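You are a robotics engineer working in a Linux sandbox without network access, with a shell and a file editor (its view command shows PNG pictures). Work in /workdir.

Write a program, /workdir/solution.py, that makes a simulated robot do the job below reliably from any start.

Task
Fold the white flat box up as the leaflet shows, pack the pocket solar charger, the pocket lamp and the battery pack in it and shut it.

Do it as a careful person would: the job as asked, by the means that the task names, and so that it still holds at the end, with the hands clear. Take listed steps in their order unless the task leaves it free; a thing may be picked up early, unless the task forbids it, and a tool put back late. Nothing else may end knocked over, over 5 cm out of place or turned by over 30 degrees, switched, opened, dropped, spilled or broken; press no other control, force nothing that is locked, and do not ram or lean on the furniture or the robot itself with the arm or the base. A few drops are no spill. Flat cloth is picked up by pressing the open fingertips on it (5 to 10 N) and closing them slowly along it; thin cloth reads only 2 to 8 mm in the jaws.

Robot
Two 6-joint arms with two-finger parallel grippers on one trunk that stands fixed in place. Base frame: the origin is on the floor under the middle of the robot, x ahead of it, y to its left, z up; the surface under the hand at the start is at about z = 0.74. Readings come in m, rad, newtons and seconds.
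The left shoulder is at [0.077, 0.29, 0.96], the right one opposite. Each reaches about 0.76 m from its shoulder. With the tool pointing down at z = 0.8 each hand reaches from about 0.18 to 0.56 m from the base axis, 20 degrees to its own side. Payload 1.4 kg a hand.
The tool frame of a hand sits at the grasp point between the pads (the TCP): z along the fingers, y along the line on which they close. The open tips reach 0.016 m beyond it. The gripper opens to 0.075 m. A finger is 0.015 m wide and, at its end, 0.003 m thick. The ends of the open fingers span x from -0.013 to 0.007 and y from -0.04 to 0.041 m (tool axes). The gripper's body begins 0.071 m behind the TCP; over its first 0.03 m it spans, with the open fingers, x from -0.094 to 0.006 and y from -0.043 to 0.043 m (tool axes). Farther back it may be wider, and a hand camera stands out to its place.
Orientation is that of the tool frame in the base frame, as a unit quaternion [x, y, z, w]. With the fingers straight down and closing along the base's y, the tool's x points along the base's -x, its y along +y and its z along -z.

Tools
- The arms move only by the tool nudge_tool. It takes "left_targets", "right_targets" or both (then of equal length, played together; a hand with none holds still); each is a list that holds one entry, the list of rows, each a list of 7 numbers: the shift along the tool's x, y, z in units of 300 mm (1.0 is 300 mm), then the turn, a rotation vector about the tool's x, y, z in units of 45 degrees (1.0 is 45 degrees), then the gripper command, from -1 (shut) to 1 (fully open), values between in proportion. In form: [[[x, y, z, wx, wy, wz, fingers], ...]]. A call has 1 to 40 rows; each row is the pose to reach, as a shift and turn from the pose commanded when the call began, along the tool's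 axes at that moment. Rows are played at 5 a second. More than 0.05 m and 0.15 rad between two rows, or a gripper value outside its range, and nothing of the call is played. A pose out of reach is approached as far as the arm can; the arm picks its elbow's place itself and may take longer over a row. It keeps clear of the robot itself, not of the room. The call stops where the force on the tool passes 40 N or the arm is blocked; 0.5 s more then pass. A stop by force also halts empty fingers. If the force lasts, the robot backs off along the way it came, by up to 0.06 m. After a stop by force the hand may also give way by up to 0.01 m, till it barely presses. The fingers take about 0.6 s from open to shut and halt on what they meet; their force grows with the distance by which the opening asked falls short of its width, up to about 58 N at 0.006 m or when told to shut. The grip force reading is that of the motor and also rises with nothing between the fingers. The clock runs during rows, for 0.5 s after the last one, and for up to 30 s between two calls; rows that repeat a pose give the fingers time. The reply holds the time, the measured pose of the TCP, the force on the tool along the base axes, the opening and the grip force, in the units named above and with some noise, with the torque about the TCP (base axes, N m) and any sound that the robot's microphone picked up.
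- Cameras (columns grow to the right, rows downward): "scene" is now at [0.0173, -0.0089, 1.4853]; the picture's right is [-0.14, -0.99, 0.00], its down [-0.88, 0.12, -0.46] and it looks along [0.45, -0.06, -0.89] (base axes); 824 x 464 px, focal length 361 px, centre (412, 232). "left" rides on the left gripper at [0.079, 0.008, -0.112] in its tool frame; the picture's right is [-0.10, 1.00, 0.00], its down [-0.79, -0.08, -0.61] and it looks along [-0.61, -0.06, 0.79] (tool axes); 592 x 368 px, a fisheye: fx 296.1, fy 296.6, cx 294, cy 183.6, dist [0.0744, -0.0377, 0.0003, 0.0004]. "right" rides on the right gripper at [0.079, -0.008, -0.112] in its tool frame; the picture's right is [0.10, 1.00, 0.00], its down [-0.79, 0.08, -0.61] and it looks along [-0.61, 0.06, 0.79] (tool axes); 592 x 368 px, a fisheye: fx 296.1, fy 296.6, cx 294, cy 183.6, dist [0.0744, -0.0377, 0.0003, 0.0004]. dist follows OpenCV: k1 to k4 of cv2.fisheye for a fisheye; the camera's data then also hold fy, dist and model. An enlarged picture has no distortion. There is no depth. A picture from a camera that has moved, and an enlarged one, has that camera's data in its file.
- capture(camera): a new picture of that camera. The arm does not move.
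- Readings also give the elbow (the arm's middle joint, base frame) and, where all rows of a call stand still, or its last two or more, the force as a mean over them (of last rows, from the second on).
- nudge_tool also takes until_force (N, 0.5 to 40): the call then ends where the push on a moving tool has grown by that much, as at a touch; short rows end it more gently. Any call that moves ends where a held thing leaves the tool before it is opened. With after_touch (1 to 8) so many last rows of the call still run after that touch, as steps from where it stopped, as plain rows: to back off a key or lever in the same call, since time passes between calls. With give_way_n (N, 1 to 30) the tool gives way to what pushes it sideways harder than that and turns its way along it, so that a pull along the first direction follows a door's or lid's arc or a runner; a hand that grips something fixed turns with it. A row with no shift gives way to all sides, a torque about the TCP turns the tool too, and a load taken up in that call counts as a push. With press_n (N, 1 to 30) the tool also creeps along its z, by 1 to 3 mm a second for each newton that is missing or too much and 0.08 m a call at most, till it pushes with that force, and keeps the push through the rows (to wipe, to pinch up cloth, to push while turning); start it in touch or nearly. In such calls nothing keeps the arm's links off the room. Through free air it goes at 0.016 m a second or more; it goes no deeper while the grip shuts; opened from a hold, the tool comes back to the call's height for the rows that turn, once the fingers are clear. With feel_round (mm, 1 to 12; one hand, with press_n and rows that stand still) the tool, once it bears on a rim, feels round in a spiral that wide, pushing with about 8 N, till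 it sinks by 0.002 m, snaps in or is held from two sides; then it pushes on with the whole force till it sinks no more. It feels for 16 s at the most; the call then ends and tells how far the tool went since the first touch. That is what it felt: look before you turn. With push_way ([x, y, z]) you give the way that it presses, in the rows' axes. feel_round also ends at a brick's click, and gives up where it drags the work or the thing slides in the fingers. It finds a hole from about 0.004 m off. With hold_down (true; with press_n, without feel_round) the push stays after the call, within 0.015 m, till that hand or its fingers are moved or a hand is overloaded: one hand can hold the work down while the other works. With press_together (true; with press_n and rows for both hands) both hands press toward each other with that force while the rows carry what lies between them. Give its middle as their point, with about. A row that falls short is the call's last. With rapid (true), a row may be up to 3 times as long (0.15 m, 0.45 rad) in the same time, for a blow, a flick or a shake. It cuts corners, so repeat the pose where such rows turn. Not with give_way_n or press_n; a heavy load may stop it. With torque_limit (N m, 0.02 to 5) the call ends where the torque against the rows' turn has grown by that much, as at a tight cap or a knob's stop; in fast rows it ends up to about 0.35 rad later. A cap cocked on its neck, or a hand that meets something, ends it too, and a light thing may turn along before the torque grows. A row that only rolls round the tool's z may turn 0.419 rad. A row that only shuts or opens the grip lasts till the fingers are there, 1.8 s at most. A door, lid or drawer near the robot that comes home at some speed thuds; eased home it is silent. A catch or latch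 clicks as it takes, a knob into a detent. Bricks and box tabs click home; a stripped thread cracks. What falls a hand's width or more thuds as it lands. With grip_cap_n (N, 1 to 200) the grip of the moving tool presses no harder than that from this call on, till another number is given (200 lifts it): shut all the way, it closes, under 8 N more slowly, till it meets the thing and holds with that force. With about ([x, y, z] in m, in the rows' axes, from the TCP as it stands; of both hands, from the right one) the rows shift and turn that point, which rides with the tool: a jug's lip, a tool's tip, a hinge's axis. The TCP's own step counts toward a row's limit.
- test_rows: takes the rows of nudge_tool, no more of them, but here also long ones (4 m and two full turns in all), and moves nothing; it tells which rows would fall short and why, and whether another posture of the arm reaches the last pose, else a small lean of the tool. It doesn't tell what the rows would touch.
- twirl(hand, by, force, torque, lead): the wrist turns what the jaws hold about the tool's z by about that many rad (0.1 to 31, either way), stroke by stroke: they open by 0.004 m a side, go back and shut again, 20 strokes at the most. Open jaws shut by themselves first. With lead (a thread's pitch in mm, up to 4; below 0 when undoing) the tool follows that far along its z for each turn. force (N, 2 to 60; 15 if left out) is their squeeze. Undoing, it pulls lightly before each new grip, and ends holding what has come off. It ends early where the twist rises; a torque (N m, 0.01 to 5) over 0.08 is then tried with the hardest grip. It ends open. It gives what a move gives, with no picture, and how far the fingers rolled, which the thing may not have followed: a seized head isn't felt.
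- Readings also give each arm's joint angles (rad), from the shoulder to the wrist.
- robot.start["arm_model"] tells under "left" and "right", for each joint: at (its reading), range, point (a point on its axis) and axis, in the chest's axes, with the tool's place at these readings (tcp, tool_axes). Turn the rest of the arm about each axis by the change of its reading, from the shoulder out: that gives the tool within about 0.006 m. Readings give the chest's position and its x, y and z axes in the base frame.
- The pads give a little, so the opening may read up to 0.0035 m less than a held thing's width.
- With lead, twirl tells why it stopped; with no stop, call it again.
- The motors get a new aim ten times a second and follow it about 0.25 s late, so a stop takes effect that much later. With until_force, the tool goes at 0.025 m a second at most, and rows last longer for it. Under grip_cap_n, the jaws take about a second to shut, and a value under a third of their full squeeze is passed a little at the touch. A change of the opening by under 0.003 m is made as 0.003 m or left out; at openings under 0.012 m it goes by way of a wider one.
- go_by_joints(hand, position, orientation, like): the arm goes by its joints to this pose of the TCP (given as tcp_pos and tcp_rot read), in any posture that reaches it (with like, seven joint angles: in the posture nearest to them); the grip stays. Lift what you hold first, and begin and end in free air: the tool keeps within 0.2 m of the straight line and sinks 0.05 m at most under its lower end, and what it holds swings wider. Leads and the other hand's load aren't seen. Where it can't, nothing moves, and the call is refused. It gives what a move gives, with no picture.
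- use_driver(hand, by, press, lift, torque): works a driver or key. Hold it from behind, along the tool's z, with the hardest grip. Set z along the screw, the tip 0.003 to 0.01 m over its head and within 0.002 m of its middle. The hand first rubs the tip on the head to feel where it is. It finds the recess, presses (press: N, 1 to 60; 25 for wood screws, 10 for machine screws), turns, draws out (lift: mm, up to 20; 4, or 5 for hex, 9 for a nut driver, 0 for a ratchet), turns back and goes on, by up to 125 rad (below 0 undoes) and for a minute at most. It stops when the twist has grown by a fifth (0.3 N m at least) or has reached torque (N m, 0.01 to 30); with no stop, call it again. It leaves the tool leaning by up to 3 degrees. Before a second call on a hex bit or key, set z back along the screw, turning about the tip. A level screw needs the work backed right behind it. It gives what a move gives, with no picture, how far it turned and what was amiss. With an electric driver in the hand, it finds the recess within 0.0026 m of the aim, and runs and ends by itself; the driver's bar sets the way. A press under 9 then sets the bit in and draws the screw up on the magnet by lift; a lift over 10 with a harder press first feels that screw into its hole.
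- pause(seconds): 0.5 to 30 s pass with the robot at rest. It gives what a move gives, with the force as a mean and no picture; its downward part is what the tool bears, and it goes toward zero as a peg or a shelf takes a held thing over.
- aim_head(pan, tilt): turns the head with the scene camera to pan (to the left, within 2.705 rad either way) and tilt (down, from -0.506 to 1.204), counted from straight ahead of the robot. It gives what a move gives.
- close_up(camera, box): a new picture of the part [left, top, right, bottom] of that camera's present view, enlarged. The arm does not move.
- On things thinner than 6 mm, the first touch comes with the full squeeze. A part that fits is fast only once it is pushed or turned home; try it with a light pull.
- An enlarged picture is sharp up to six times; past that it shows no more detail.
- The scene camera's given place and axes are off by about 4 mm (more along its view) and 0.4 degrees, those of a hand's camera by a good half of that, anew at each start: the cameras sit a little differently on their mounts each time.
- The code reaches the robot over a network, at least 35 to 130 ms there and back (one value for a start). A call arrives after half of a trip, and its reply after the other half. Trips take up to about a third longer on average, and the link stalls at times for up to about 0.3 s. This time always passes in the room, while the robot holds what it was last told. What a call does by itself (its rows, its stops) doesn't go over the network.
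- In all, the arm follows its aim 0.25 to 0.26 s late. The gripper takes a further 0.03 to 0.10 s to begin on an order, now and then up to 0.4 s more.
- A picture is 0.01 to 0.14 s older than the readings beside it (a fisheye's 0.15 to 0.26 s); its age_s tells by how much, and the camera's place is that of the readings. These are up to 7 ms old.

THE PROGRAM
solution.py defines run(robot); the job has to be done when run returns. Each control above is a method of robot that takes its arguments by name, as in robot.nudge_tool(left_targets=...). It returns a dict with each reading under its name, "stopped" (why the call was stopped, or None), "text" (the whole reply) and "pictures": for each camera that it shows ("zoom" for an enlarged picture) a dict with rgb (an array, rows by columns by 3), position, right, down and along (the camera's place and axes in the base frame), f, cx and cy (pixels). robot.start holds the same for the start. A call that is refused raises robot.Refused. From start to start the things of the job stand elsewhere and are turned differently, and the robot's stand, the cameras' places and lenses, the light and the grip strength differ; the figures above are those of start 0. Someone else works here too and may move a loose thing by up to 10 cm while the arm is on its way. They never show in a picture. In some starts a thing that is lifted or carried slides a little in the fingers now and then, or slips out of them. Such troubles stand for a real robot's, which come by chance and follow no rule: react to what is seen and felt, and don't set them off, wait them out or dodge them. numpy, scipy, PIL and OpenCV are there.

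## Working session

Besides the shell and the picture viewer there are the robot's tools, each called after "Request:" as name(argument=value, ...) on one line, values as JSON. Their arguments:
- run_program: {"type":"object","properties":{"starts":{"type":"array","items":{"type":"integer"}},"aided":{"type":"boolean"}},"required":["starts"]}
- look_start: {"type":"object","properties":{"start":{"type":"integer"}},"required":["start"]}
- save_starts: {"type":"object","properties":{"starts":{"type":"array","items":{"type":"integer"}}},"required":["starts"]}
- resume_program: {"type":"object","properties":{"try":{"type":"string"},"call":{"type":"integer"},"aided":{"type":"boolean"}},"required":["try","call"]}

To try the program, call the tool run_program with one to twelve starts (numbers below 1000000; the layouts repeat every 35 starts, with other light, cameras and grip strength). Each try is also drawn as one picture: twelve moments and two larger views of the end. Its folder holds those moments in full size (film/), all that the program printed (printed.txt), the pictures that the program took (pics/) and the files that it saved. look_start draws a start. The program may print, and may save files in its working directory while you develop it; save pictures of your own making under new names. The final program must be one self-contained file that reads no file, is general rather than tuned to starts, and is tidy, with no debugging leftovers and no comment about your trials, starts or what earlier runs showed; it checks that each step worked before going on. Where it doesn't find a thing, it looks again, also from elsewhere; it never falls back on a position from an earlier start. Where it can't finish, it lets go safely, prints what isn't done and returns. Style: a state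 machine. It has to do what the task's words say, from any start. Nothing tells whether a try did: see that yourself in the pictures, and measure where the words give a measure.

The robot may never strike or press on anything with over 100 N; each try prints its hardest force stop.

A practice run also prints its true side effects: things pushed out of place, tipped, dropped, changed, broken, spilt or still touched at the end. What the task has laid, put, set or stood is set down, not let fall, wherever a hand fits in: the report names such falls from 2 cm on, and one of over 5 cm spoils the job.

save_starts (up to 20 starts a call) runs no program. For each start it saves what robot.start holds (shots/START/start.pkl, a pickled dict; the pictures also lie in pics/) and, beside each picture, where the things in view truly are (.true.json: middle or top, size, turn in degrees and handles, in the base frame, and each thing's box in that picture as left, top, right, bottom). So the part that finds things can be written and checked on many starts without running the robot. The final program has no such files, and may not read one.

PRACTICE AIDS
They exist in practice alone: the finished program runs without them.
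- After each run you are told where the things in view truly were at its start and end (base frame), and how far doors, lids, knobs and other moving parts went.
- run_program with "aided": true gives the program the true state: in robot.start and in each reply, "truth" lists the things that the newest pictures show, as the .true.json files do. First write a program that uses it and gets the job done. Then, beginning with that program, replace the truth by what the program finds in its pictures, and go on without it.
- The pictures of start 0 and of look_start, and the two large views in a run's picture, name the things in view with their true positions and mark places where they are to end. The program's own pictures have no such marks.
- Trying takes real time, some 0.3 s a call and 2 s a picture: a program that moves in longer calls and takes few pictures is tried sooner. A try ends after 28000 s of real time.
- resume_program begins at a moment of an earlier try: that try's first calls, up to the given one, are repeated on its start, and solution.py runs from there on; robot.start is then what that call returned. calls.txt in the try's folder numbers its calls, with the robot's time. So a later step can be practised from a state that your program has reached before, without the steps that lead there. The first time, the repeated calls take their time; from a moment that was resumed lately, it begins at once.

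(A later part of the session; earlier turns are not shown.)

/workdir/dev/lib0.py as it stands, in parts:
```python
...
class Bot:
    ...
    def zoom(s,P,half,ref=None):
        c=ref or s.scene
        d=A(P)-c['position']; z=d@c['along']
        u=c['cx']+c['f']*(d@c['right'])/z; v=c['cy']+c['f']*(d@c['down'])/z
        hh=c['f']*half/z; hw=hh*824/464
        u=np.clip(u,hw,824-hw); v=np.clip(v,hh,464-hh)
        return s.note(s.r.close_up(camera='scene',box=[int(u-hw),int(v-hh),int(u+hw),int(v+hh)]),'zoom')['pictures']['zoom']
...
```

```bash
cd /workdir; cat parts/40_see.py; ls runs/176_start176/pics | tail -30
```

```text
# ---------------------------------------------------------------------------------------------------- the seeing

def cut_edges():
    """For the panels whose corrugated edge shows when they stand: points on that edge and their outward normals."""
    edges = {}
    for name, panel in PANELS.items():
        if name.endswith(("side", "ear", "inner wall", "wing", "flap")):
            outline, points = np.array(panel.outline), []
            for a, b in zip(outline, np.roll(outline, -1, 0)):
                outward = unit(b - a)[::-1] * (1, -1)
                outward *= np.sign(outward @ (a - outline.mean(0)))
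                if outward @ np.cross((*panel.axis, 0), up(-1))[:2] > -0.5 and not (name.endswith("side") and abs(outward[0]) > 0.5):
                    n = int(np.linalg.norm(b - a) / 3)
                    points += [(*p, THICKNESS / 2, *outward, 0) for p in np.linspace(a, b, 2 * n + 1)[1::2]]
            edges[name] = np.hsplit(np.array(points), 2)
    return edges


CUT_EDGES = cut_edges()
FACES = {name: np.array([(*p, z) for z in (0.8, THICKNESS) for p in panel.outline]) for name, panel in PANELS.items()}


def climb(score, x, steps, rounds):
    """The best place near x, by ever smaller steps along each axis."""
    x, steps, best = np.array(x, float), np.array(steps, float), score(x)
    for _ in range(rounds):
        for _ in range(5):
            before = best
            for step in np.r_[np.diag(steps), -np.diag(steps)]:
                value = score(x + step)
                if value > best:
                    x, best = x + step, value
            if best == before:
                break
        steps /= 2
    return x, best


def box_candidates(view, angles, count=3):
    """Poses at which the box, a bright shape on dark ground, fits the picture best."""
    pixels = view.pixels(PLAN)
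    light = cv2.copyMakeBorder(sample(tones(view.rgb), pixels)[..., 0], 60, 60, 60, 60, cv2.BORDER_REPLICATE)
    shapes, fits = outlines(angles).values(), []
    for yaw in range(-180, 180, 5):
        shape = np.zeros((121, 121), np.uint8)
        for outline in shapes:
            paint(shape, (outline @ rz(yaw).T)[:, 1::-1] / CELL + 60, 1)
        ring = cv2.dilate(shape, np.ones((7, 7))) - shape
        lining = shape - cv2.erode(shape, np.ones((7, 7)))
        fit = cv2.matchTemplate(light, np.float32(lining / lining.sum() - ring / ring.sum()), cv2.TM_CCORR)
        fit *= view.shows(pixels) & (np.linalg.norm(PLAN, axis=-1) < 900)
        fits.append((fit.max(), *PLAN.reshape(-1, 3)[fit.argmax(), :2], yaw))
    chosen = []
    for _, *pose in sorted(fits, reverse=True):
        if all(abs(wrap(pose[2] - other[2])) > 25 for other in chosen):
            chosen.append(pose)
    return chosen[:count]


def colours(view, box):
    """The tones of the table around the flat blank, and those of the blank."""
    picture = tones(view.rgb)
    ring, lining = (view.pixels(box.outer(RIM + k * RIM_NORMALS)) for k in (16, -12))
    around = sample(picture, ring[view.shows(ring)])
    table = np.median(around[around[:, 1] >= np.percentile(around[:, 1], 35)], 0)
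    return table, np.median(sample(picture, lining[view.shows(lining)]), 0)


def item_candidates(view, table, hidden, name, near=None):
    """The places where something of a thing's colour and shape lies in full view, and how well each fits."""
    item, found = ITEMS[name], []
    own, corners = np.array(item.colour, bool), block(item.size, -1)
    balanced = view.rgb * np.exp(vec(1, 0, -1) * (table[1] - 0.1) / 2 - table[0])
    vivid = balanced[..., own].min(-1) - balanced[..., ~own].max(-1) > item.strength
    mask = cv2.morphologyEx(np.uint8(vivid & (hidden == 0)), cv2.MORPH_CLOSE, np.ones((5, 5)))
    for outline in cv2.findContours(mask, cv2.RETR_EXTERNAL, cv2.CHAIN_APPROX_SIMPLE)[0]:
        hull = np.float32(cv2.convexHull(outline)[:, 0])
        middle, sides, yaw = cv2.minAreaRect(np.float32(view.ground(hull, item.size[2] / 2)[:, :2]))
        size = sides[0] * sides[1] / (item.size[0] * item.size[1])
        if size < 0.3 or (size > 2.2 and not near) or not view.shows(hull, 1).all():
            continue

        def overlap(pose):
            model = cv2.convexHull(np.float32(view.pixels(Frame(*pose).outer(corners))))
            shared = cv2.intersectConvexConvex(model, hull)[0]
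            return shared / (cv2.contourArea(model) + cv2.contourArea(hull) - shared)

        starts = [near.pose] if near else [(*middle, yaw), (*middle, yaw + 90)]
        pose, fit = max((climb(overlap, start, (4, 4, 8), 5) for start in starts), key=lambda f: f[1])
        found.append((Frame(*pose), fit))
    return found


class Sight:
    """A picture of the head camera, read for where it shows card and where bare table."""

    def __init__(self, view, table, white, arms, room):
        self.view, self.table, self.white = view, table, white
        self.hidden = np.zeros(view.rgb.shape[:2], np.uint8)
        for balls in arms:
            sizes = (Arm.RADII + 14) * view.focal[0] / np.maximum((balls - view.place) @ view.axes[:, 2], 50)
            for pixel, size in zip(np.clip(view.pixels(balls), -9999, 9999), sizes):
                cv2.circle(self.hidden, tuple(map(int, pixel)), int(size), 1, -1)
        paint_hull(self.hidden, view.pixels(np.maximum(PLATFORM, (60, -np.inf, 0))), 1)
        clear = self.hidden == 0
        if room:
            ground = view.ground(np.stack(np.meshgrid(*map(np.arange, view.size)), -1))
            clear &= lookup((room.inside > 5) & (distance_from(room.taken) > 5), ground)
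        light, blue = np.moveaxis((tones(view.rgb) - table) / (white - table), -1, 0)
        self.card = np.float32(np.clip(4 * np.maximum(light, 0.85 * blue) - 2.1, -1, 1) * clear)
        brown = white[1] - tones(view.rgb, 1.3)[..., 1]
        self.brown = np.float32(np.clip(brown / 0.25, 0, 1) * (brown < 0.8) * (self.hidden == 0))

    def ignore(self, items):
        for name, frame in items.items():
            for image in (self.card, self.brown):
                paint_hull(image, self.view.pixels(frame.outer(block(ITEMS[name].size, 4))), 0)
        return self

    def in_view(self):
        pixels = self.view.pixels(PLAN)
        return self.view.shows(pixels) & (sample(self.hidden, pixels) == 0)

    def bare_table(self):
        """The cells of the plan that have the table's colour."""
        light, blue = np.moveaxis(sample(tones(self.view.rgb, 1.2), self.view.pixels(PLAN)) - self.table, -1, 0)
        contrast = self.table[1] - self.white[1]
        return self.in_view() & (-0.7 < light) & (light < 0.36) & (-0.42 * contrast < blue) & (blue < 0.16)

    def silhouette(self, frame, moves):
        mask = np.zeros(self.card.shape, np.uint8)
        for name, face in FACES.items():
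            paint_hull(mask, self.view.pixels(frame.outer(face @ moves[name][0].T + moves[name][1])), 1)
        return mask

    def score(self, pose, moves):
        """Square millimetres of card under the model, less those of table, plus its cut edges that are seen."""
        frame, view = Frame(*pose), self.view
        mask = self.silhouette(frame, moves)
        area = cv2.mean(self.card, mask)[0] * cv2.countNonZero(mask) * ((frame.origin - view.place) @ view.axes[:, 2] / view.focal[0]) ** 2
        points = frame.outer(np.concatenate([p @ moves[name][0].T + moves[name][1] for name, (p, _) in CUT_EDGES.items()]))
        normals = np.concatenate([n @ moves[name][0].T for name, (_, n) in CUT_EDGES.items()]) @ frame.axes.T
        facing = np.clip(2 * normals @ unit(view.place - frame.origin), 0, 1)
        return area + 24 * facing @ sample(self.brown, view.pixels(points))

    def agreement(self, pose, angles):
        """The share of the band along the model's outline that looks as it should."""
        mask = self.silhouette(Frame(*pose), hinges(angles))
        band = (cv2.dilate(mask, np.ones((13, 13))) > cv2.erode(mask, np.ones((13, 13)))) & (self.card != 0)
        return np.mean((self.card[band] > 0) == (mask[band] > 0)) if band.sum() > 600 else np.nan

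    def place_box(self, pose, angles, coarse=8):
        moves = hinges(angles)
        return climb(lambda x: self.score(x, moves), pose, (coarse, coarse, coarse / 3), int(np.log2(coarse)) + 2)

    def fit_box(self, pose, guesses, free):
        """The pose and the free angles that fit best, starting from the best of some guesses at the angles."""
        (pose, _), angles = max(((self.place_box(pose, angles), angles) for angles in guesses), key=lambda fit: fit[0][1])
        for name in free:
            trials = ({**angles, name: angle} for angle in (angles[name], *range(-30 * ("ear" in name), 130, 3)))
            angles = max(trials, key=lambda trial: self.score(pose, hinges(trial)) - 0.5 * abs(trial[name] - angles[name]))
        x, _ = climb(lambda x: self.score(x[:3], hinges({**angles, **dict(zip(free, x[3:]))})),
                     (*pose, *(angles[name] for name in free)), (2, 2, 0.7, *[4] * len(free)), 3)
        return x[:3], {**angles, **dict(zip(free, x[3:]))}


class Eyes:
    """The head camera, and what it has last seen of the box and the three things."""

    GAZES = ((-0.3, 1.1), (0.25, 1.1), (-0.85, 1.1), (-0.3, 0.85))

    def __init__(self, hands):
        self.hands, self.correction, self.gaze = hands, np.zeros((2, 3)), None
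        self.wide = self.colours = self.room = self.box = None
        self.angles, self.items, self.doubted = dict(FLAT), {}, {}

    def view(self, picture):
        view = View(picture)
        return view.moved((self.correction @ view.axes.T).ravel())

    def sight(self, picture, arms=None):
        return Sight(self.view(picture), *self.colours, arms or self.hands.figures(), self.room)

    def capture(self, gaze):
        if gaze != self.gaze:
            self.hands.call("aim_head", pan=gaze[0], tilt=gaze[1])
        self.gaze, self.wide = gaze, self.hands.call("capture", camera="scene")["pictures"]["scene"]
        return self.wide

    def close_up(self, points, margin):
        wide = self.view(self.wide)
        pixels = wide.pixels(np.concatenate([points + (x, y, 0) for x in (-margin, margin) for y in (-margin, margin)]))
        half = wide.size * np.clip((np.ptp(pixels, axis=0) / wide.size).max(), 0.2, 1) / 2
        middle = np.clip((pixels.min(0) + pixels.max(0)) / 2, half, wide.size - half)
        box = [int(edge) for edge in (*(middle - half), *(middle + half))]
        return self.sight(self.hands.call("close_up", camera="scene", box=box)["pictures"]["zoom"])

    def find_blank(self):
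        """Find the flat blank anew. Its known shape also tells how the camera sits on its mount."""
        for gaze in self.GAZES:
            wide, fits = self.view(self.capture(gaze)), []
            for pose in box_candidates(wide, FLAT):
                self.colours = colours(wide, Frame(*pose))
                sight = self.sight(self.wide)
                pose = sight.place_box(pose, FLAT)[0]
                fits.append((sight.agreement(pose, FLAT), *pose))
            for _, *pose in sorted(np.nan_to_num(fits).tolist(), reverse=True):
                self.box = Frame(*pose)
                self.colours = colours(wide, self.box)
                sight = self.close_up(self.box.outer(RIM), 25)
                self.box = Frame(*sight.place_box(pose, FLAT, 4)[0])
                by, _, share = align(sight.view, self.box, sight.hidden, (6, 0.01), (12, 8, 4, 2.5, 2))
                if share > 0.7:
                    self.correction = self.correction + by.reshape(2, 3) @ sight.view.axes
                    return
        raise Trouble("the flat box is not to be seen")

    def loose(self):
        """The outlines of what may be moved."""
        return ([self.box.outer(outline) for outline in outlines(self.angles).values()]
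                + [frame.outer(block(ITEMS[name].size)) for name, frame in self.items.items()])

    def in_tray(self, frame):
        return (abs(self.box.inner(frame.outer(block((60, 25, 0))))[:, :2]) < (54, 97)).all()

    def on_lid(self, frame):
        return (abs(self.box.inner(frame.origin)[:2] - (120, 0)) < (55, 88)).all()

    def box_lies_at(self, box):
        """What lies in the tray or on the open lid goes along with the box."""
        for name, frame in self.items.items():
            if self.in_tray(frame) or self.on_lid(frame):
                place = box.outer(self.box.inner(frame.origin))
                self.items[name] = Frame(*place[:2], frame.pose[2] + box.pose[2] - self.box.pose[2])
        self.box = box

    def spot(self, sight, names, least):
        """Note where the sight shows the things, and return those that it does not show."""
        missing = []
        for name in names:
            expected = self.items.get(name, self.box).origin
            found = [(fit - np.linalg.norm(frame.origin - expected) / 1000, frame)
                     for frame, fit in item_candidates(sight.view, sight.table, sight.hidden, name)
                     if fit > (0.4 if self.in_tray(frame) else least) and np.linalg.norm(frame.origin - expected) < 600]
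            if found:
                self.items[name] = max(found, key=lambda f: f[0])[1]
            else:
                missing.append(name)
        return missing

    def find_items(self, names):
        """Look closely where the things were, then over the whole table, then all round with the hands aside."""
        def missing_from_close(names):
            known = [self.items[name].origin for name in names if name in self.items]
            return self.spot(self.close_up(np.array(known), 70), names, 0.8) if known else names

        names, usual = missing_from_close(names), self.gaze
        for hand, gazes in ((None, [usual]), ("right", self.GAZES), ("left", self.GAZES)):
            if names and hand:
                self.hands.stand_aside(hand)
            for gaze in gazes:
                if names:
                    self.spot(self.sight(self.capture(gaze)), names, 0.7)
                    names = missing_from_close(names)
        if self.gaze != usual:
            self.capture(usual)
        if names:
            raise Trouble("the %s is not to be seen" % names[0])

    def find_box(self, guesses, free):
        """Fit the box's pose and free angles where it was, or else wherever it is. Gives the sight that showed it."""
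        pose, fits = self.box.pose, []
        for gaze in (None, self.gaze, *self.GAZES):
            if gaze:
                wide = self.sight(self.capture(gaze)).ignore(self.items)
                starts = [(start, angles) for angles in guesses for start in box_candidates(wide.view, angles)]
                starts += [(self.box.pose + (x, y, 0), guesses[0]) for x in (-60, 0, 60) for y in (-60, 0, 60)]
                pose = max((wide.place_box(*start) for start in starts), key=lambda fit: fit[1])[0]
            sight = self.close_up(Frame(*pose).outer(np.concatenate([footprint(angles) for angles in guesses])), 25)
            pose, angles = sight.ignore(self.items).fit_box(pose, guesses, free)
            fits.append((np.nan_to_num(sight.agreement(pose, angles)), sight, pose, angles))
            if fits[-1][0] > 0.85:
                break
        agreement, sight, pose, angles = max(fits, key=lambda fit: fit[0])
        if agreement < 0.75:
            raise Trouble("the box is not to be seen")
        self.box_lies_at(Frame(*pose[:2], wrap(pose[2])))
        self.angles = angles
        return sight

    def doubt(self, name, frame):
        """Break off over a thing that seems moved, unless a good look has already shown that this is just where it is."""
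        before, self.doubted[name] = self.doubted.get(name), frame
        if not before or np.linalg.norm(before.origin - frame.origin) > 4 or abs(sind(before.pose[2] - frame.pose[2])) > 0.07:
            raise Trouble("the %s seems to have been moved" % name)

    def confirm_box(self):
        """With the hands over the box, see that it still lies where it was."""
        sight = self.close_up(self.box.outer(footprint(self.angles)), 25).ignore(self.items)
        if sight.agreement(self.box.pose, self.angles) < 0.72:
            self.doubt("box", self.box)

    def confirm_item(self, name, calibration):
        """With a hand over a thing, see through that hand's camera just where it lies."""
        hand, frame = calibration.arm.name, self.items[name]
        view, _ = calibration.view(self.hands.call("capture", camera=hand)["pictures"][hand])
        seen, fit = max(item_candidates(view, np.median(calibration.tables, 0), 0, name, frame),
                        key=lambda found: found[1], default=(frame, 0))
        if fit < 0.6 or np.linalg.norm(seen.origin - frame.origin) > 16 or (fit > 0.85 and abs(seen.pose[2] - frame.pose[2]) > 15):
            self.doubt(name, frame)
            return frame
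        return seen if fit > 0.85 else frame
440_left.json
440_left.png
448_zoom.json
448_zoom.png
453_zoom.json
453_zoom.png
458_zoom.json
458_zoom.png
463_zoom.json
463_zoom.png
470_zoom.json
470_zoom.png
498_zoom.json
498_zoom.png
504_zoom.json
504_zoom.png
528_zoom.json
528_zoom.png
534_zoom.json
534_zoom.png
548_zoom.json
548_zoom.png
549_scene.json
549_scene.png
550_zoom.json
550_zoom.png
555_zoom.json
555_zoom.png
560_zoom.json
560_zoom.png
```

```bash
cd /workdir; ls runs/176_start175/pics | grep png | tail -12 | tr '\n' ' '; ls runs/176_start178/pics | grep png | tail -6 | tr '\n' ' '; python3 -c "
import cv2,numpy as np
L=['176_start176/pics/498_zoom','176_start176/pics/528_zoom','176_start176/pics/548_zoom']
import glob
L+=[sorted(glob.glob('runs/176_start175/pics/*zoom.png'))[k][5:-4] for k in(-3,-1)]+[sorted(glob.glob('runs/176_start178/pics/*zoom.png'))[-3][5:-4]]
im=[cv2.imread('runs/'+l+'.png') for l in L]
print([i.shape for i in im],L)
im=[cv2.resize(i,(824,464)) for i in im]
cv2.imwrite('dev/pics/m.png',np.vstack([np.hstack(im[i:i+2]) for i in(0,2,4)]))
"
```

```text
511_scene.png 512_zoom.png 514_scene.png 515_zoom.png 517_scene.png 518_zoom.png 520_scene.png 521_zoom.png 527_zoom.png 551_zoom.png 557_zoom.png 570_zoom.png 562_zoom.png 566_zoom.png 572_zoom.png 600_zoom.png 607_zoom.png 620_zoom.png [(464, 824, 3), (464, 824, 3), (464, 824, 3), (464, 824, 3), (464, 824, 3), (464, 824, 3)] ['176_start176/pics/498_zoom', '176_start176/pics/528_zoom', '176_start176/pics/548_zoom', '176_start175/pics/551_zoom', '176_start175/pics/570_zoom', '176_start178/pics/600_zoom']
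```

View /workdir/dev/pics/m.png

```text
The path /workdir/dev/pics/m.png does not exist. Please provide a valid path.
```

```bash
cd /workdir; ls -d pics dev/pics 2>&1; mkdir -p pics; python3 -c "
import cv2,numpy as np
L=['176_start176/pics/498_zoom', '176_start176/pics/528_zoom', '176_start176/pics/548_zoom', '176_start175/pics/551_zoom', '176_start175/pics/570_zoom', '176_start178/pics/600_zoom']
im=[cv2.imread('runs/'+l+'.png') for l in L]
cv2.imwrite('pics/m.png',np.vstack([np.hstack(im[i:i+2]) for i in(0,2,4)]))
"
```

```text
ls: cannot access 'dev/pics': No such file or directory
pics
```

View /workdir/pics/m.png

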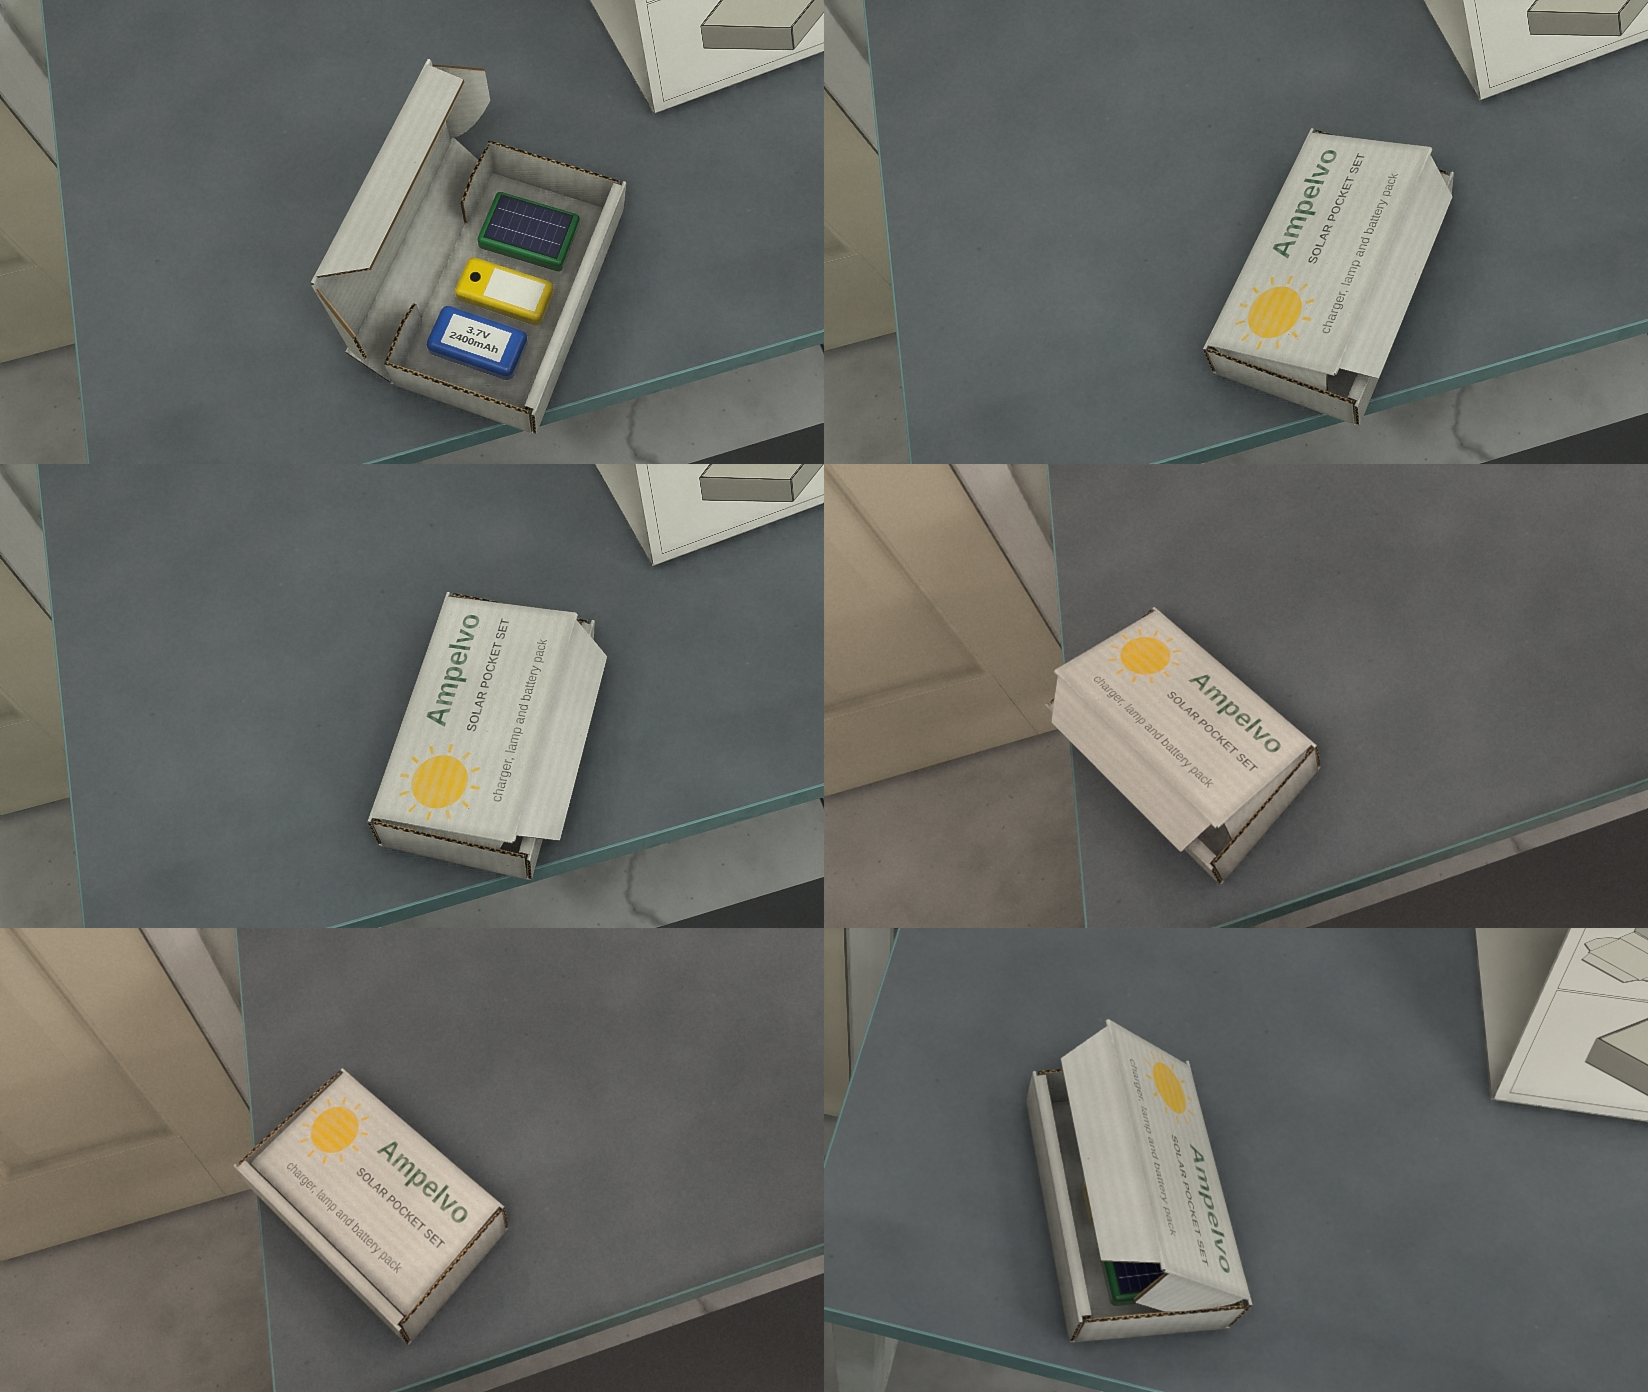

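```bash
cd /workdir; for f in $(grep -l '== l/' runs/*/trace.txt | tail -22); do if grep -q ' lw 10' $f; then echo "## $f"; awk '/^== /{p=0} /^== l\//{p=1;t=$0} p' $f | grep -E ' lw 10| lw 9|^  1[5-9] .*(lid|lw)|seen.*lid' | sed -E 's/ F\([^)]*\)//g; s/ w[0-9.]+//g; s/ s\(.*//' | cut -c1-120 | head -12; fi; done 2>&1 | tail -90
```

```text
## runs/124_start106/trace.txt
  11 #523 l(25 58 99) r(6 -89 89) rw 106 lw 103 fl 78 
  15 #527 l(8 58 76) r(-18 -86 53) lid 58 
  16 #528 l(-5 75 73) r(-9 -118 61) rw 88 lw 86 lid 55 box(-3 4 1|0)
  19 #531 l(-13 79 66) r(-38 -27 66) lid 62 box(-5 5 3|0)
  seen #541 [382.5 -41.5  57.3] bw90 lid104/91 
## runs/143_start144/trace.txt
  11 #461 l(25 58 100) r(7 -87 90) rw 106 lid 23 lw 104 box(-0 1 1|0)
  15 #465 l(10 57 76) r(-17 -83 53) lid 62 box(0 0 1|0)
  16 #466 l(-6 77 71) r(-12 -117 57) rw 88 lid 57 lw 86 box(-1 2 2|0)
  19 #469 l(-12 78 64) r(-38 -26 66) lid 63 box(-1 3 3|0)
  seen #478 [425.5 -39.   71.8] bw90 lid99/91 
## runs/152_start161/trace.txt
  11 #422 l(26 61 98) r(8 -88 89) rw 105 lw 100 
  12 #423 l(20 59 95) r(1 -87 84) lid 26 lw 104 
  15 #426 l(15 58 77) r(-14 -84 58) lid 61 rw 103 
  16 #427 l(-6 78 71) r(-9 -120 61) lid 57 rw 88 lw 86 box(-5 4 2|0)
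  19 #430 l(-12 80 64) r(-38 -27 66) lid 63 box(-5 6 4|0)
  seen #439 [448.5 -53.   58.3] bw90 lid100/93 
## runs/153_start153/trace.txt
  11 #570 l(6 83 88) r(32 -63 94) lid 17 lw 107 rw 97 box(-7 -1 -4|0)
  15 #574 l(-19 80 54) r(13 -61 79) lid 43 box(-6 -1 -4|0)
  16 #575 l(-12 118 60) r(2 -69 73) lid 49 lw 87 rw 86 rbe 90 box(-6 -1 -4|0)
  19 #578 l(-38 25 65) r(-10 -74 67) lid 55 box(-13 -4 -9|0)
  seen #587 [387.  151.5 -85.5] bw81 lid55 
  seen #606 [386.5 146.5 -89.1] bw92/83 lid57/68 
  seen #625 [386.  141.  -93.1] bw93/84 lid57/69 
  seen #644 [384.5 134.  -96.8] bw93/84 lid57/69 
## runs/153_start207/trace.txt
  11 #479 l(26 58 98) r(7 -89 89) rw 104 lid 23 lw 103 box(1 -3 0|0)
  15 #483 l(14 57 76) r(-14 -85 57) lid 61 box(1 -3 0|0)
  16 #484 l(-4 74 71) r(-8 -119 59) rw 87 lid 56 lw 87 box(1 -0 2|0)
  19 #487 l(-10 77 64) r(-36 -27 66) lid 63 box(1 1 3|0)
  seen #496 [420.    3.   64.2] bw90 lid103/93 
## runs/160_start144/trace.txt
  11 #461 l(24 58 100) r(6 -88 88) rw 106 lid 24 lw 103 
  15 #465 l(11 56 76) r(-16 -84 55) lid 62 
  16 #466 l(-6 74 68) r(-11 -118 59) rw 87 lw 86 box(-2 2 1|0)
  17 #468 l(-8 75 58) r(-47 -132 126) lid 68 box(-2 2 1|0)
  19 #472  bw 84 lid 56 box(-2 2 1|0)
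  seen #473 [426.5 -40.   69.5] bw84 lid56 
  seen #492 [426.5 -39.   69.4] bw88 lid102/96 
## runs/167_start159/trace.txt
  11 #427 l(24 62 100) r(7 -89 90) rw 104 lw 96 
  13 #429 l(14 60 91) r(-8 -87 76) lid 35 lw 98 
  15 #431 l(12 59 78) r(-17 -85 57) lid 61 
  16 #432 l(-6 75 69) r(-8 -119 62) rw 88 lw 86 box(0 -0 1|0)
  17 #434 l(-8 78 58) r(-46 -136 131) lid 69 box(-0 0 1|0)
  seen #439 [382.   -7.5  58.8] bw90 lid69 
  seen #458 [382.   -7.   59.2] bw90 lid108/91 
## runs/176_start175/trace.txt
  11 #445 l(5 86 92) r(24 -61 101) lw 106 rw 101 box(-4 -1 -2|0)
  15 #449 l(-20 84 56) r(9 -59 79) lid 57 box(-4 0 -3|0)
  16 #450 l(-9 118 64) r(-7 -71 72) lw 88 rw 86 box(-6 -3 -4|0)
  17 #452 l(-46 135 132) r(-9 -72 64) lid 62 box(-6 -3 -4|0)
  19 #456  lw 61 bw 50 rbe 88 lid 35 rw 61 box(-7 -2 -5|0)
  seen #470 [353.   48.  -56.7] bw70/50 lid10/35 
  8 #487 l(8 95 91) r(19 -59 102) lw 100 rw 93 box(-3 2 -0|0)
  seen #499 [353.   56.  -56.4] bw83/90 lid75/67 box(4 -2 -1|0)
  seen #518 [355.5  51.5 -56.6] bw89 lid110/93 
## runs/176_start176/trace.txt
  11 #435 l(26 60 96) r(5 -88 90) lw 104 rw 105 lid 23 
  15 #439 l(10 59 75) r(-19 -85 53) lid 56 
  16 #440 l(-7 73 69) r(-5 -120 63) lw 87 rw 88 box(-6 5 3|0)
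  17 #442 l(-9 74 60) r(-45 -136 130) lid 65 box(-6 5 3|0)
  19 #446  lbe 88 bw 51 lw 61 rw 61 lid 37 box(-7 6 3|0)
  seen #447 [359.  -67.5  53.2] bw70/51 lid12/37 
  8 #464 l(20 60 99) r(9 -93 90) lw 102 rw 100 lid 53 box(-0 -0 -2|0)
  11 #467 l(9 58 87) r(-2 -90 75) lbe 93 rbe 94 lw 107 box(0 0 -2|0)
  seen #476 [359.  -68.5  52.3] bw90 lid72 
  seen #497 [ 368.   -56.  -120.5] bw68/90 lid128/82 box(-0 -1 -180|0)
  seen #507 [ 368.   -56.  -120.5] bw67/90 lid129/83 box(-0 -1 -180|0)
## runs/176_start178/trace.txt
  11 #539 l(4 83 85) r(25 -63 99) lw 107 rw 98 lid 18 box(-8 -2 -5|0)
  15 #543 l(-25 82 43) r(7 -60 76) lw 103 rw 100 lid 55 fl 74 box(-7 -1 -5|0)
  16 #544 l(-24 102 42) r(-3 -66 73) lw 92 rw 86 lid 51 box(-3 0 -9|0)
  17 #546 l(-45 135 127) r(-7 -68 63) lw 86 lid 60 box(-3 0 -10|0)
  19 #550  bw 88 lw 84 rw 84 lid 49 box(-3 0 -10|0)
  seen #551 [388.5 -79.  -69.7] bw85 lid52 
  seen #570 [388.5 -80.  -70.2] bw87 lid107/92 
```

```bash
cd /workdir; sed -n '/^class Arm/,$p' parts/10_base.py
```

```text
class Arm:
    """One arm: its kinematics, the errors of its readings, what it was last told and what it last read."""

    JOINTS = [0, 1, 3, 4, 5, 6]
    STIFFNESS = vec(80, 80, 80, 10, 10, 10) * 1000
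    FRICTION = vec(3.5, 5, 3, 3.5, 4, 3.5) / 1000
    LONGEST_LEAD = 102  # A command much farther from the hand than this is stopped as blocked.

    def __init__(self, name, start):
        model = start["arm_model"][name]
        chest = np.array(start["chest position"]) * 1000 - TABLE
        self.name, self.side = name, 1 if name == "left" else -1
        self.home = np.array(model["at"])[self.JOINTS]
        self.points = np.array(model["point"])[self.JOINTS] * 1000 + chest
        self.axes = np.array([unit(a) for a in np.array(model["axis"])[self.JOINTS]])
        self.limits = np.array(model["range"])[self.JOINTS]
        self.tcp = np.array(model["tcp"]) * 1000 + chest
        u, _, v = np.linalg.svd(np.array(model["tool_axes"]).T)
        self.tool = u @ v
        self.errors = np.zeros(18)
        self.read(start)
        self.gap, self.parked = self.width, False
        self.told = (self.read_p, self.read_R)
        self.restart()

    def read(self, reply):
        self.read_p = np.array(reply[self.name + "_tcp_pos"]) * 1000 - TABLE
        self.read_R = Rotation.from_quat(reply[self.name + "_tcp_rot"]).as_matrix()
        self.read_q = np.array(reply[self.name + "_joint angles"])[self.JOINTS]
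        self.push = -np.array(reply[self.name + "_ft_force"])
        self.width = reply[self.name + "_grip_width"] * 1000

    def restart(self):
        """Aim at where the hand is, without any push."""
        self.q = self.joints()
        self.heading = np.zeros(6)
        self.aim = Way(*self.true_tip(self.q), self.gap, np.zeros(3))

    def anchor(self):
        """Commands are relative and drift: in free air, take up what the readings differ from the plan."""
        p, R = self.chain(self.q)[:2]
        self.told = (self.told[0] + 0.8 * (self.read_p - p), turn(0.8 * turn_of(self.read_R @ R.T)) @ self.told[1])

    def chain(self, q):
        R, t, points, axes = np.eye(3), np.zeros(3), [], []
        for point, axis, angle in zip(self.points, self.axes, q - self.home):
            points.append(R @ point + t)
            axes.append(R @ axis)
            step = turn(axis * angle)
            t, R = t + R @ (point - step @ point), R @ step
        return R @ self.tcp + t, R @ self.tool, np.array(points), np.array(axes)

    def inverse(self, p, R, q, offset=0):
        for _ in range(40):
            at, facing, points, axes = self.chain(q + offset)
            miss = np.r_[p - at, 200 * turn_of(R @ facing.T)]
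            if np.linalg.norm(miss) < 0.02:
                break
            J = np.r_[np.cross(axes, at - points).T, 200 * axes.T]
            step = np.linalg.solve(J.T @ J + 10 * np.eye(6), J.T @ miss)
            q = np.clip(q + step * min(1, 0.4 / abs(step).max()), *self.limits.T)
        return q, np.linalg.norm(miss)

    def joints(self):
        return self.inverse(self.read_p, self.read_R, self.read_q)[0]

    def true_tip(self, q, errors=None):
        """Errors: six joint offsets, shift and turn of the arm's foot, shift and turn of its camera."""
        e = self.errors if errors is None else errors
        p, R = self.chain(q + e[:6])[:2]
        mount, foot = turn(e[9:12]), self.points[0]
        return foot + e[6:9] + mount @ (p + R @ TIP - foot), mount @ R

    def tip(self):
        return self.true_tip(self.joints())

    def solve(self, p, R, q):
        e = self.errors
        mount, foot = turn(e[9:12]), self.points[0]
        return self.inverse(foot + mount.T @ (p - R @ TIP - e[6:9] - foot), mount.T @ R, q, e[:6])

    def plan(self, ways, step):
        """Commands that lead the fingertip through the ways, allowing for the joints' softness and friction."""
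        commands, last, q, heading = [], self.aim, self.q, self.heading
        for way in ways:
            way = follow(last, way)
            spin = turn_of(last.R.T @ way.R)
            n = int(np.ceil(max(np.linalg.norm(way.p - last.p) / step, np.linalg.norm(spin) / 0.135,
                                np.linalg.norm(way.force - last.force) / 5, 1) - 1e-9))
            for share in np.arange(1, n + 1) / n:
                p, force = last.p + share * (way.p - last.p), last.force + share * (way.force - last.force)
                before = q
                q, miss = self.solve(p, last.R @ turn(spin * share), q)
                if miss > (6 if share == 1 else 30):
                    raise Trouble("the %s hand cannot reach %s" % (self.name, p.round()))
                heading = np.clip(heading + (q - before) / self.FRICTION, -1, 1)
                at, R, points, axes = self.chain(q)
                levers = np.cross(axes, at + R @ TIP - points)
                lead = levers @ force / self.STIFFNESS
                lead = lead / max(np.linalg.norm(self.chain(q + lead)[0] - at) / self.LONGEST_LEAD, 1)
                lead = lead + heading * self.FRICTION
                commands.append((*self.chain(np.clip(q + lead, *self.limits.T))[:2], float(way.gap)))
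            last = way
        return commands, (last, q, heading)

    def rows(self, commands):
        p, R = self.told
        return [[*map(float, R.T @ (q - p) / 300), *map(float, turn_of(R.T @ S) / (np.pi / 4)),
                 float(np.clip(gap / 37.5 - 1, -1, 1))] for q, S, gap in commands]

    def posture(self, p, R):
        """For many fingertip poses: the joints, the degrees left to their nearest limit, and the arm's corners."""
        upper, fore, foot = 264, 252.3, self.points[0] + self.errors[6:9]
        wrist = p - R @ vec(44, 0, 182.3)
        swing = np.arctan2(wrist[..., 1] - foot[1], wrist[..., 0] - foot[0])
        out = np.stack([np.cos(swing), np.sin(swing), 0 * swing], -1)
        across = np.cross(up(1), out)
        pitch = np.arctan2((R[..., 2] * out).sum(-1), R[..., 2, 2]) % (2 * np.pi)

        def toward(angle):
            return out * np.sin(angle)[..., None] + up(1) * np.cos(angle)[..., None]

        pivot = np.cross(across, toward(pitch))
        knuckle, shoulder = wrist - 74 * toward(pitch), foot + 20 * out + up(40.9)
        span = knuckle - shoulder
        bend = np.arccos(np.clip(((span ** 2).sum(-1) - upper ** 2 - fore ** 2) / (2 * upper * fore), -1, 1))
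        lift = (np.arctan2((span * out).sum(-1), span[..., 2])
                - np.arctan2(fore * np.sin(bend), upper + fore * np.cos(bend)))
        yaw = np.arccos(np.clip(-self.side * (R[..., 2] * across).sum(-1), -1, 1))
        roll = self.side * np.arctan2((R[..., 1] * pivot).sum(-1), (R[..., 0] * pivot).sum(-1))
        q = np.stack([-self.side * swing, lift, bend + 0.2405, pitch - lift - bend - 0.2405, yaw, roll], -1)
        q = q - self.errors[:6]
        room = np.minimum(np.minimum(q - self.limits[:, 0], self.limits[:, 1] - q).min(-1),
                          np.minimum((bend - 0.35) / 2, lift + 0.45))
        elbow, crook = shoulder + upper * toward(lift), knuckle - 245 * toward(lift + bend + 0.2405)
        return q, np.degrees(room), (shoulder, elbow, crook, knuckle, wrist, pivot)

    RADII = vec(9, 9, 15, 15, 3, 3, 3, 3, 38, 38, 33, 17, 10, 34, 43, 44, 38, 48, 72, 70, 50, 50, 55)
    FINGERS, HAND, BELOW_ELBOW = 4, 13, 17

    @staticmethod
    def hand(p, R, gap):
        """The middles of the balls that stand for the hand."""
        balls = vec((-3, gap / 2, -6), (-3, -gap / 2, -6), (-10, gap / 2, -32), (-10, -gap / 2, -32),
                    *itertools.product((3, -91), (-40, 40), (-90,)),
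                    (-25, 0, -85), (-70, 0, -85), (-44, 0, -130), (85, 0, -136), (30, 0, -136))
        return p[..., None, :] + balls @ np.swapaxes(R, -1, -2)

    def balls(self, p, R, gap, corners):
        """The middles of the balls that stand for the hand and the arm."""
        shoulder, elbow, crook, knuckle, wrist, pivot = corners
        arm = [wrist + 10 * pivot, wrist - 54 * pivot] + [knuckle + k * (crook - knuckle) for k in (0, .25, .5, .78)]
        arm += [elbow + k * (shoulder - elbow) for k in (0, .3, .6, .9)]
        return np.concatenate([self.hand(p, R, gap), np.stack(arm, -2)], -2)

    def figure(self):
        """The balls as the arm stands now."""
        p, R = self.tip()
        return self.balls(p, R, self.width, self.posture(p, R)[2])

    def rest(self):
        """A pose beside the table's middle, out of the head camera's view of it."""
        return Way(self.points[0] * (1, 1, 0) + vec(190, 165 * self.side, 190), tool(180 + 40 * self.side), 60)

    def aside(self, swing):
        """A pose over the tallest things, swung outward so that the table's end is in view too."""
        return Way(self.points[0] * (1, 1, 0) + rz(swing * self.side) @ vec(280, 0, 320), tool(180 + swing * self.side, 25), 60)


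def apart(a, b):
    """The room between two arms, given by their balls."""
    distance = np.linalg.norm(a[..., :, None, :] - b[..., None, :, :], axis=-1)
    return (distance - Arm.RADII - Arm.RADII[:, None]).min((-1, -2))


def between(a, b, share):
    return a[0] + share * (b[0] - a[0]), a[1] @ turn(share * turn_of(a[1].T @ b[1])), b[2]


def strides(a, b, longest):
    angle = np.linalg.norm(turn_of(a[1].T @ b[1]))
    return int(np.ceil(max(np.linalg.norm(b[0] - a[0]) / longest, angle * 330 / longest, 1)))


class Body:
    """Both arms behind one interface."""

    def __init__(self, robot):
        self.robot = robot
        self.arms = {h: Arm(h, robot.start) for h in HANDS}
        self.clicked = False

    def call(self, name, **arguments):
        try:
            reply = getattr(self.robot, name)(**arguments)
        except self.robot.Refused as refusal:
            raise Trouble("%s was refused: %s" % (name, refusal))
        if "left_tcp_pos" in reply:
            for arm in self.arms.values():
                arm.read(reply)
        self.clicked |= bool(re.search(r"heard.*click", reply["text"]))
        return reply

    def figures(self):
        return [arm.figure() for arm in self.arms.values()]

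    def wait(self, seconds):
        self.call("pause", seconds=seconds)

    def settle(self, hands):
        for _ in range(2):
            for h in hands:
                self.arms[h].anchor()
            self.move({h: [Way()] for h in hands})

    def move(self, ways, step=45):
        """Lead the fingertips through their ways together. A hand without ways keeps its pose and its push."""
        plans = {h: self.arms[h].plan(w, step) for h, w in ways.items() if w}
        count = max(len(commands) for commands, _ in plans.values())
        standing = {h: (*arm.told, arm.gap) for h, arm in self.arms.items()}
        todo = {h: plans[h][0] + plans[h][0][-1:] * (count - len(plans[h][0])) for h in plans}
        stops = 0
        while count:
            rows, origin = {h: [] for h in todo}, []
            last = {h: self.arms[h].told for h in todo}
            for i in range(count):
                n = min(max(strides(last[h], todo[h][i], 9 if stops and not i else 49) for h in todo), 40)
                far = max(np.linalg.norm(turn_of(self.arms[h].told[1].T @ todo[h][i][1])) for h in todo)
                if origin and (len(origin) + n > 40 or far > 2.9):
                    break
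                for h in todo:
                    rows[h] += [between(last[h], todo[h][i], k / n) for k in range(1, n + 1)]
                    last[h] = todo[h][i]
                origin += [i] * n
            reply = self.call("nudge_tool", **{h + "_targets": [self.arms[h].rows(rows[h])] for h in rows})
            done = origin[-1] + 1
            for h in rows:
                self.arms[h].told, self.arms[h].gap = last[h][:2], last[h][2]
            short = max(map(float, re.findall(r"short by (\d+\.\d+) m", reply["text"])), default=0)
            if reply["stopped"] or short > 0.012:
                why = reply["stopped"] or "a pose was out of reach"
                stops += 0.15 if "left the tool" in why else 1 if "force on the tool" in why else 2
                for h, arm in self.arms.items():
                    arm.told = (arm.read_p, arm.read_R)
                    todo.setdefault(h, [standing[h]] * count)
                if stops >= 2:
                    for arm in self.arms.values():
                        arm.restart()
                    raise Trouble(why)
                row = re.search(r"row (\d+)", why)
                done = origin[min(int(row.group(1)), len(origin)) - 1] if row else done - 1
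            todo, count = {h: commands[done:] for h, commands in todo.items()}, count - done
        for h, (_, state) in plans.items():
            self.arms[h].aim, self.arms[h].q, self.arms[h].heading = state
```

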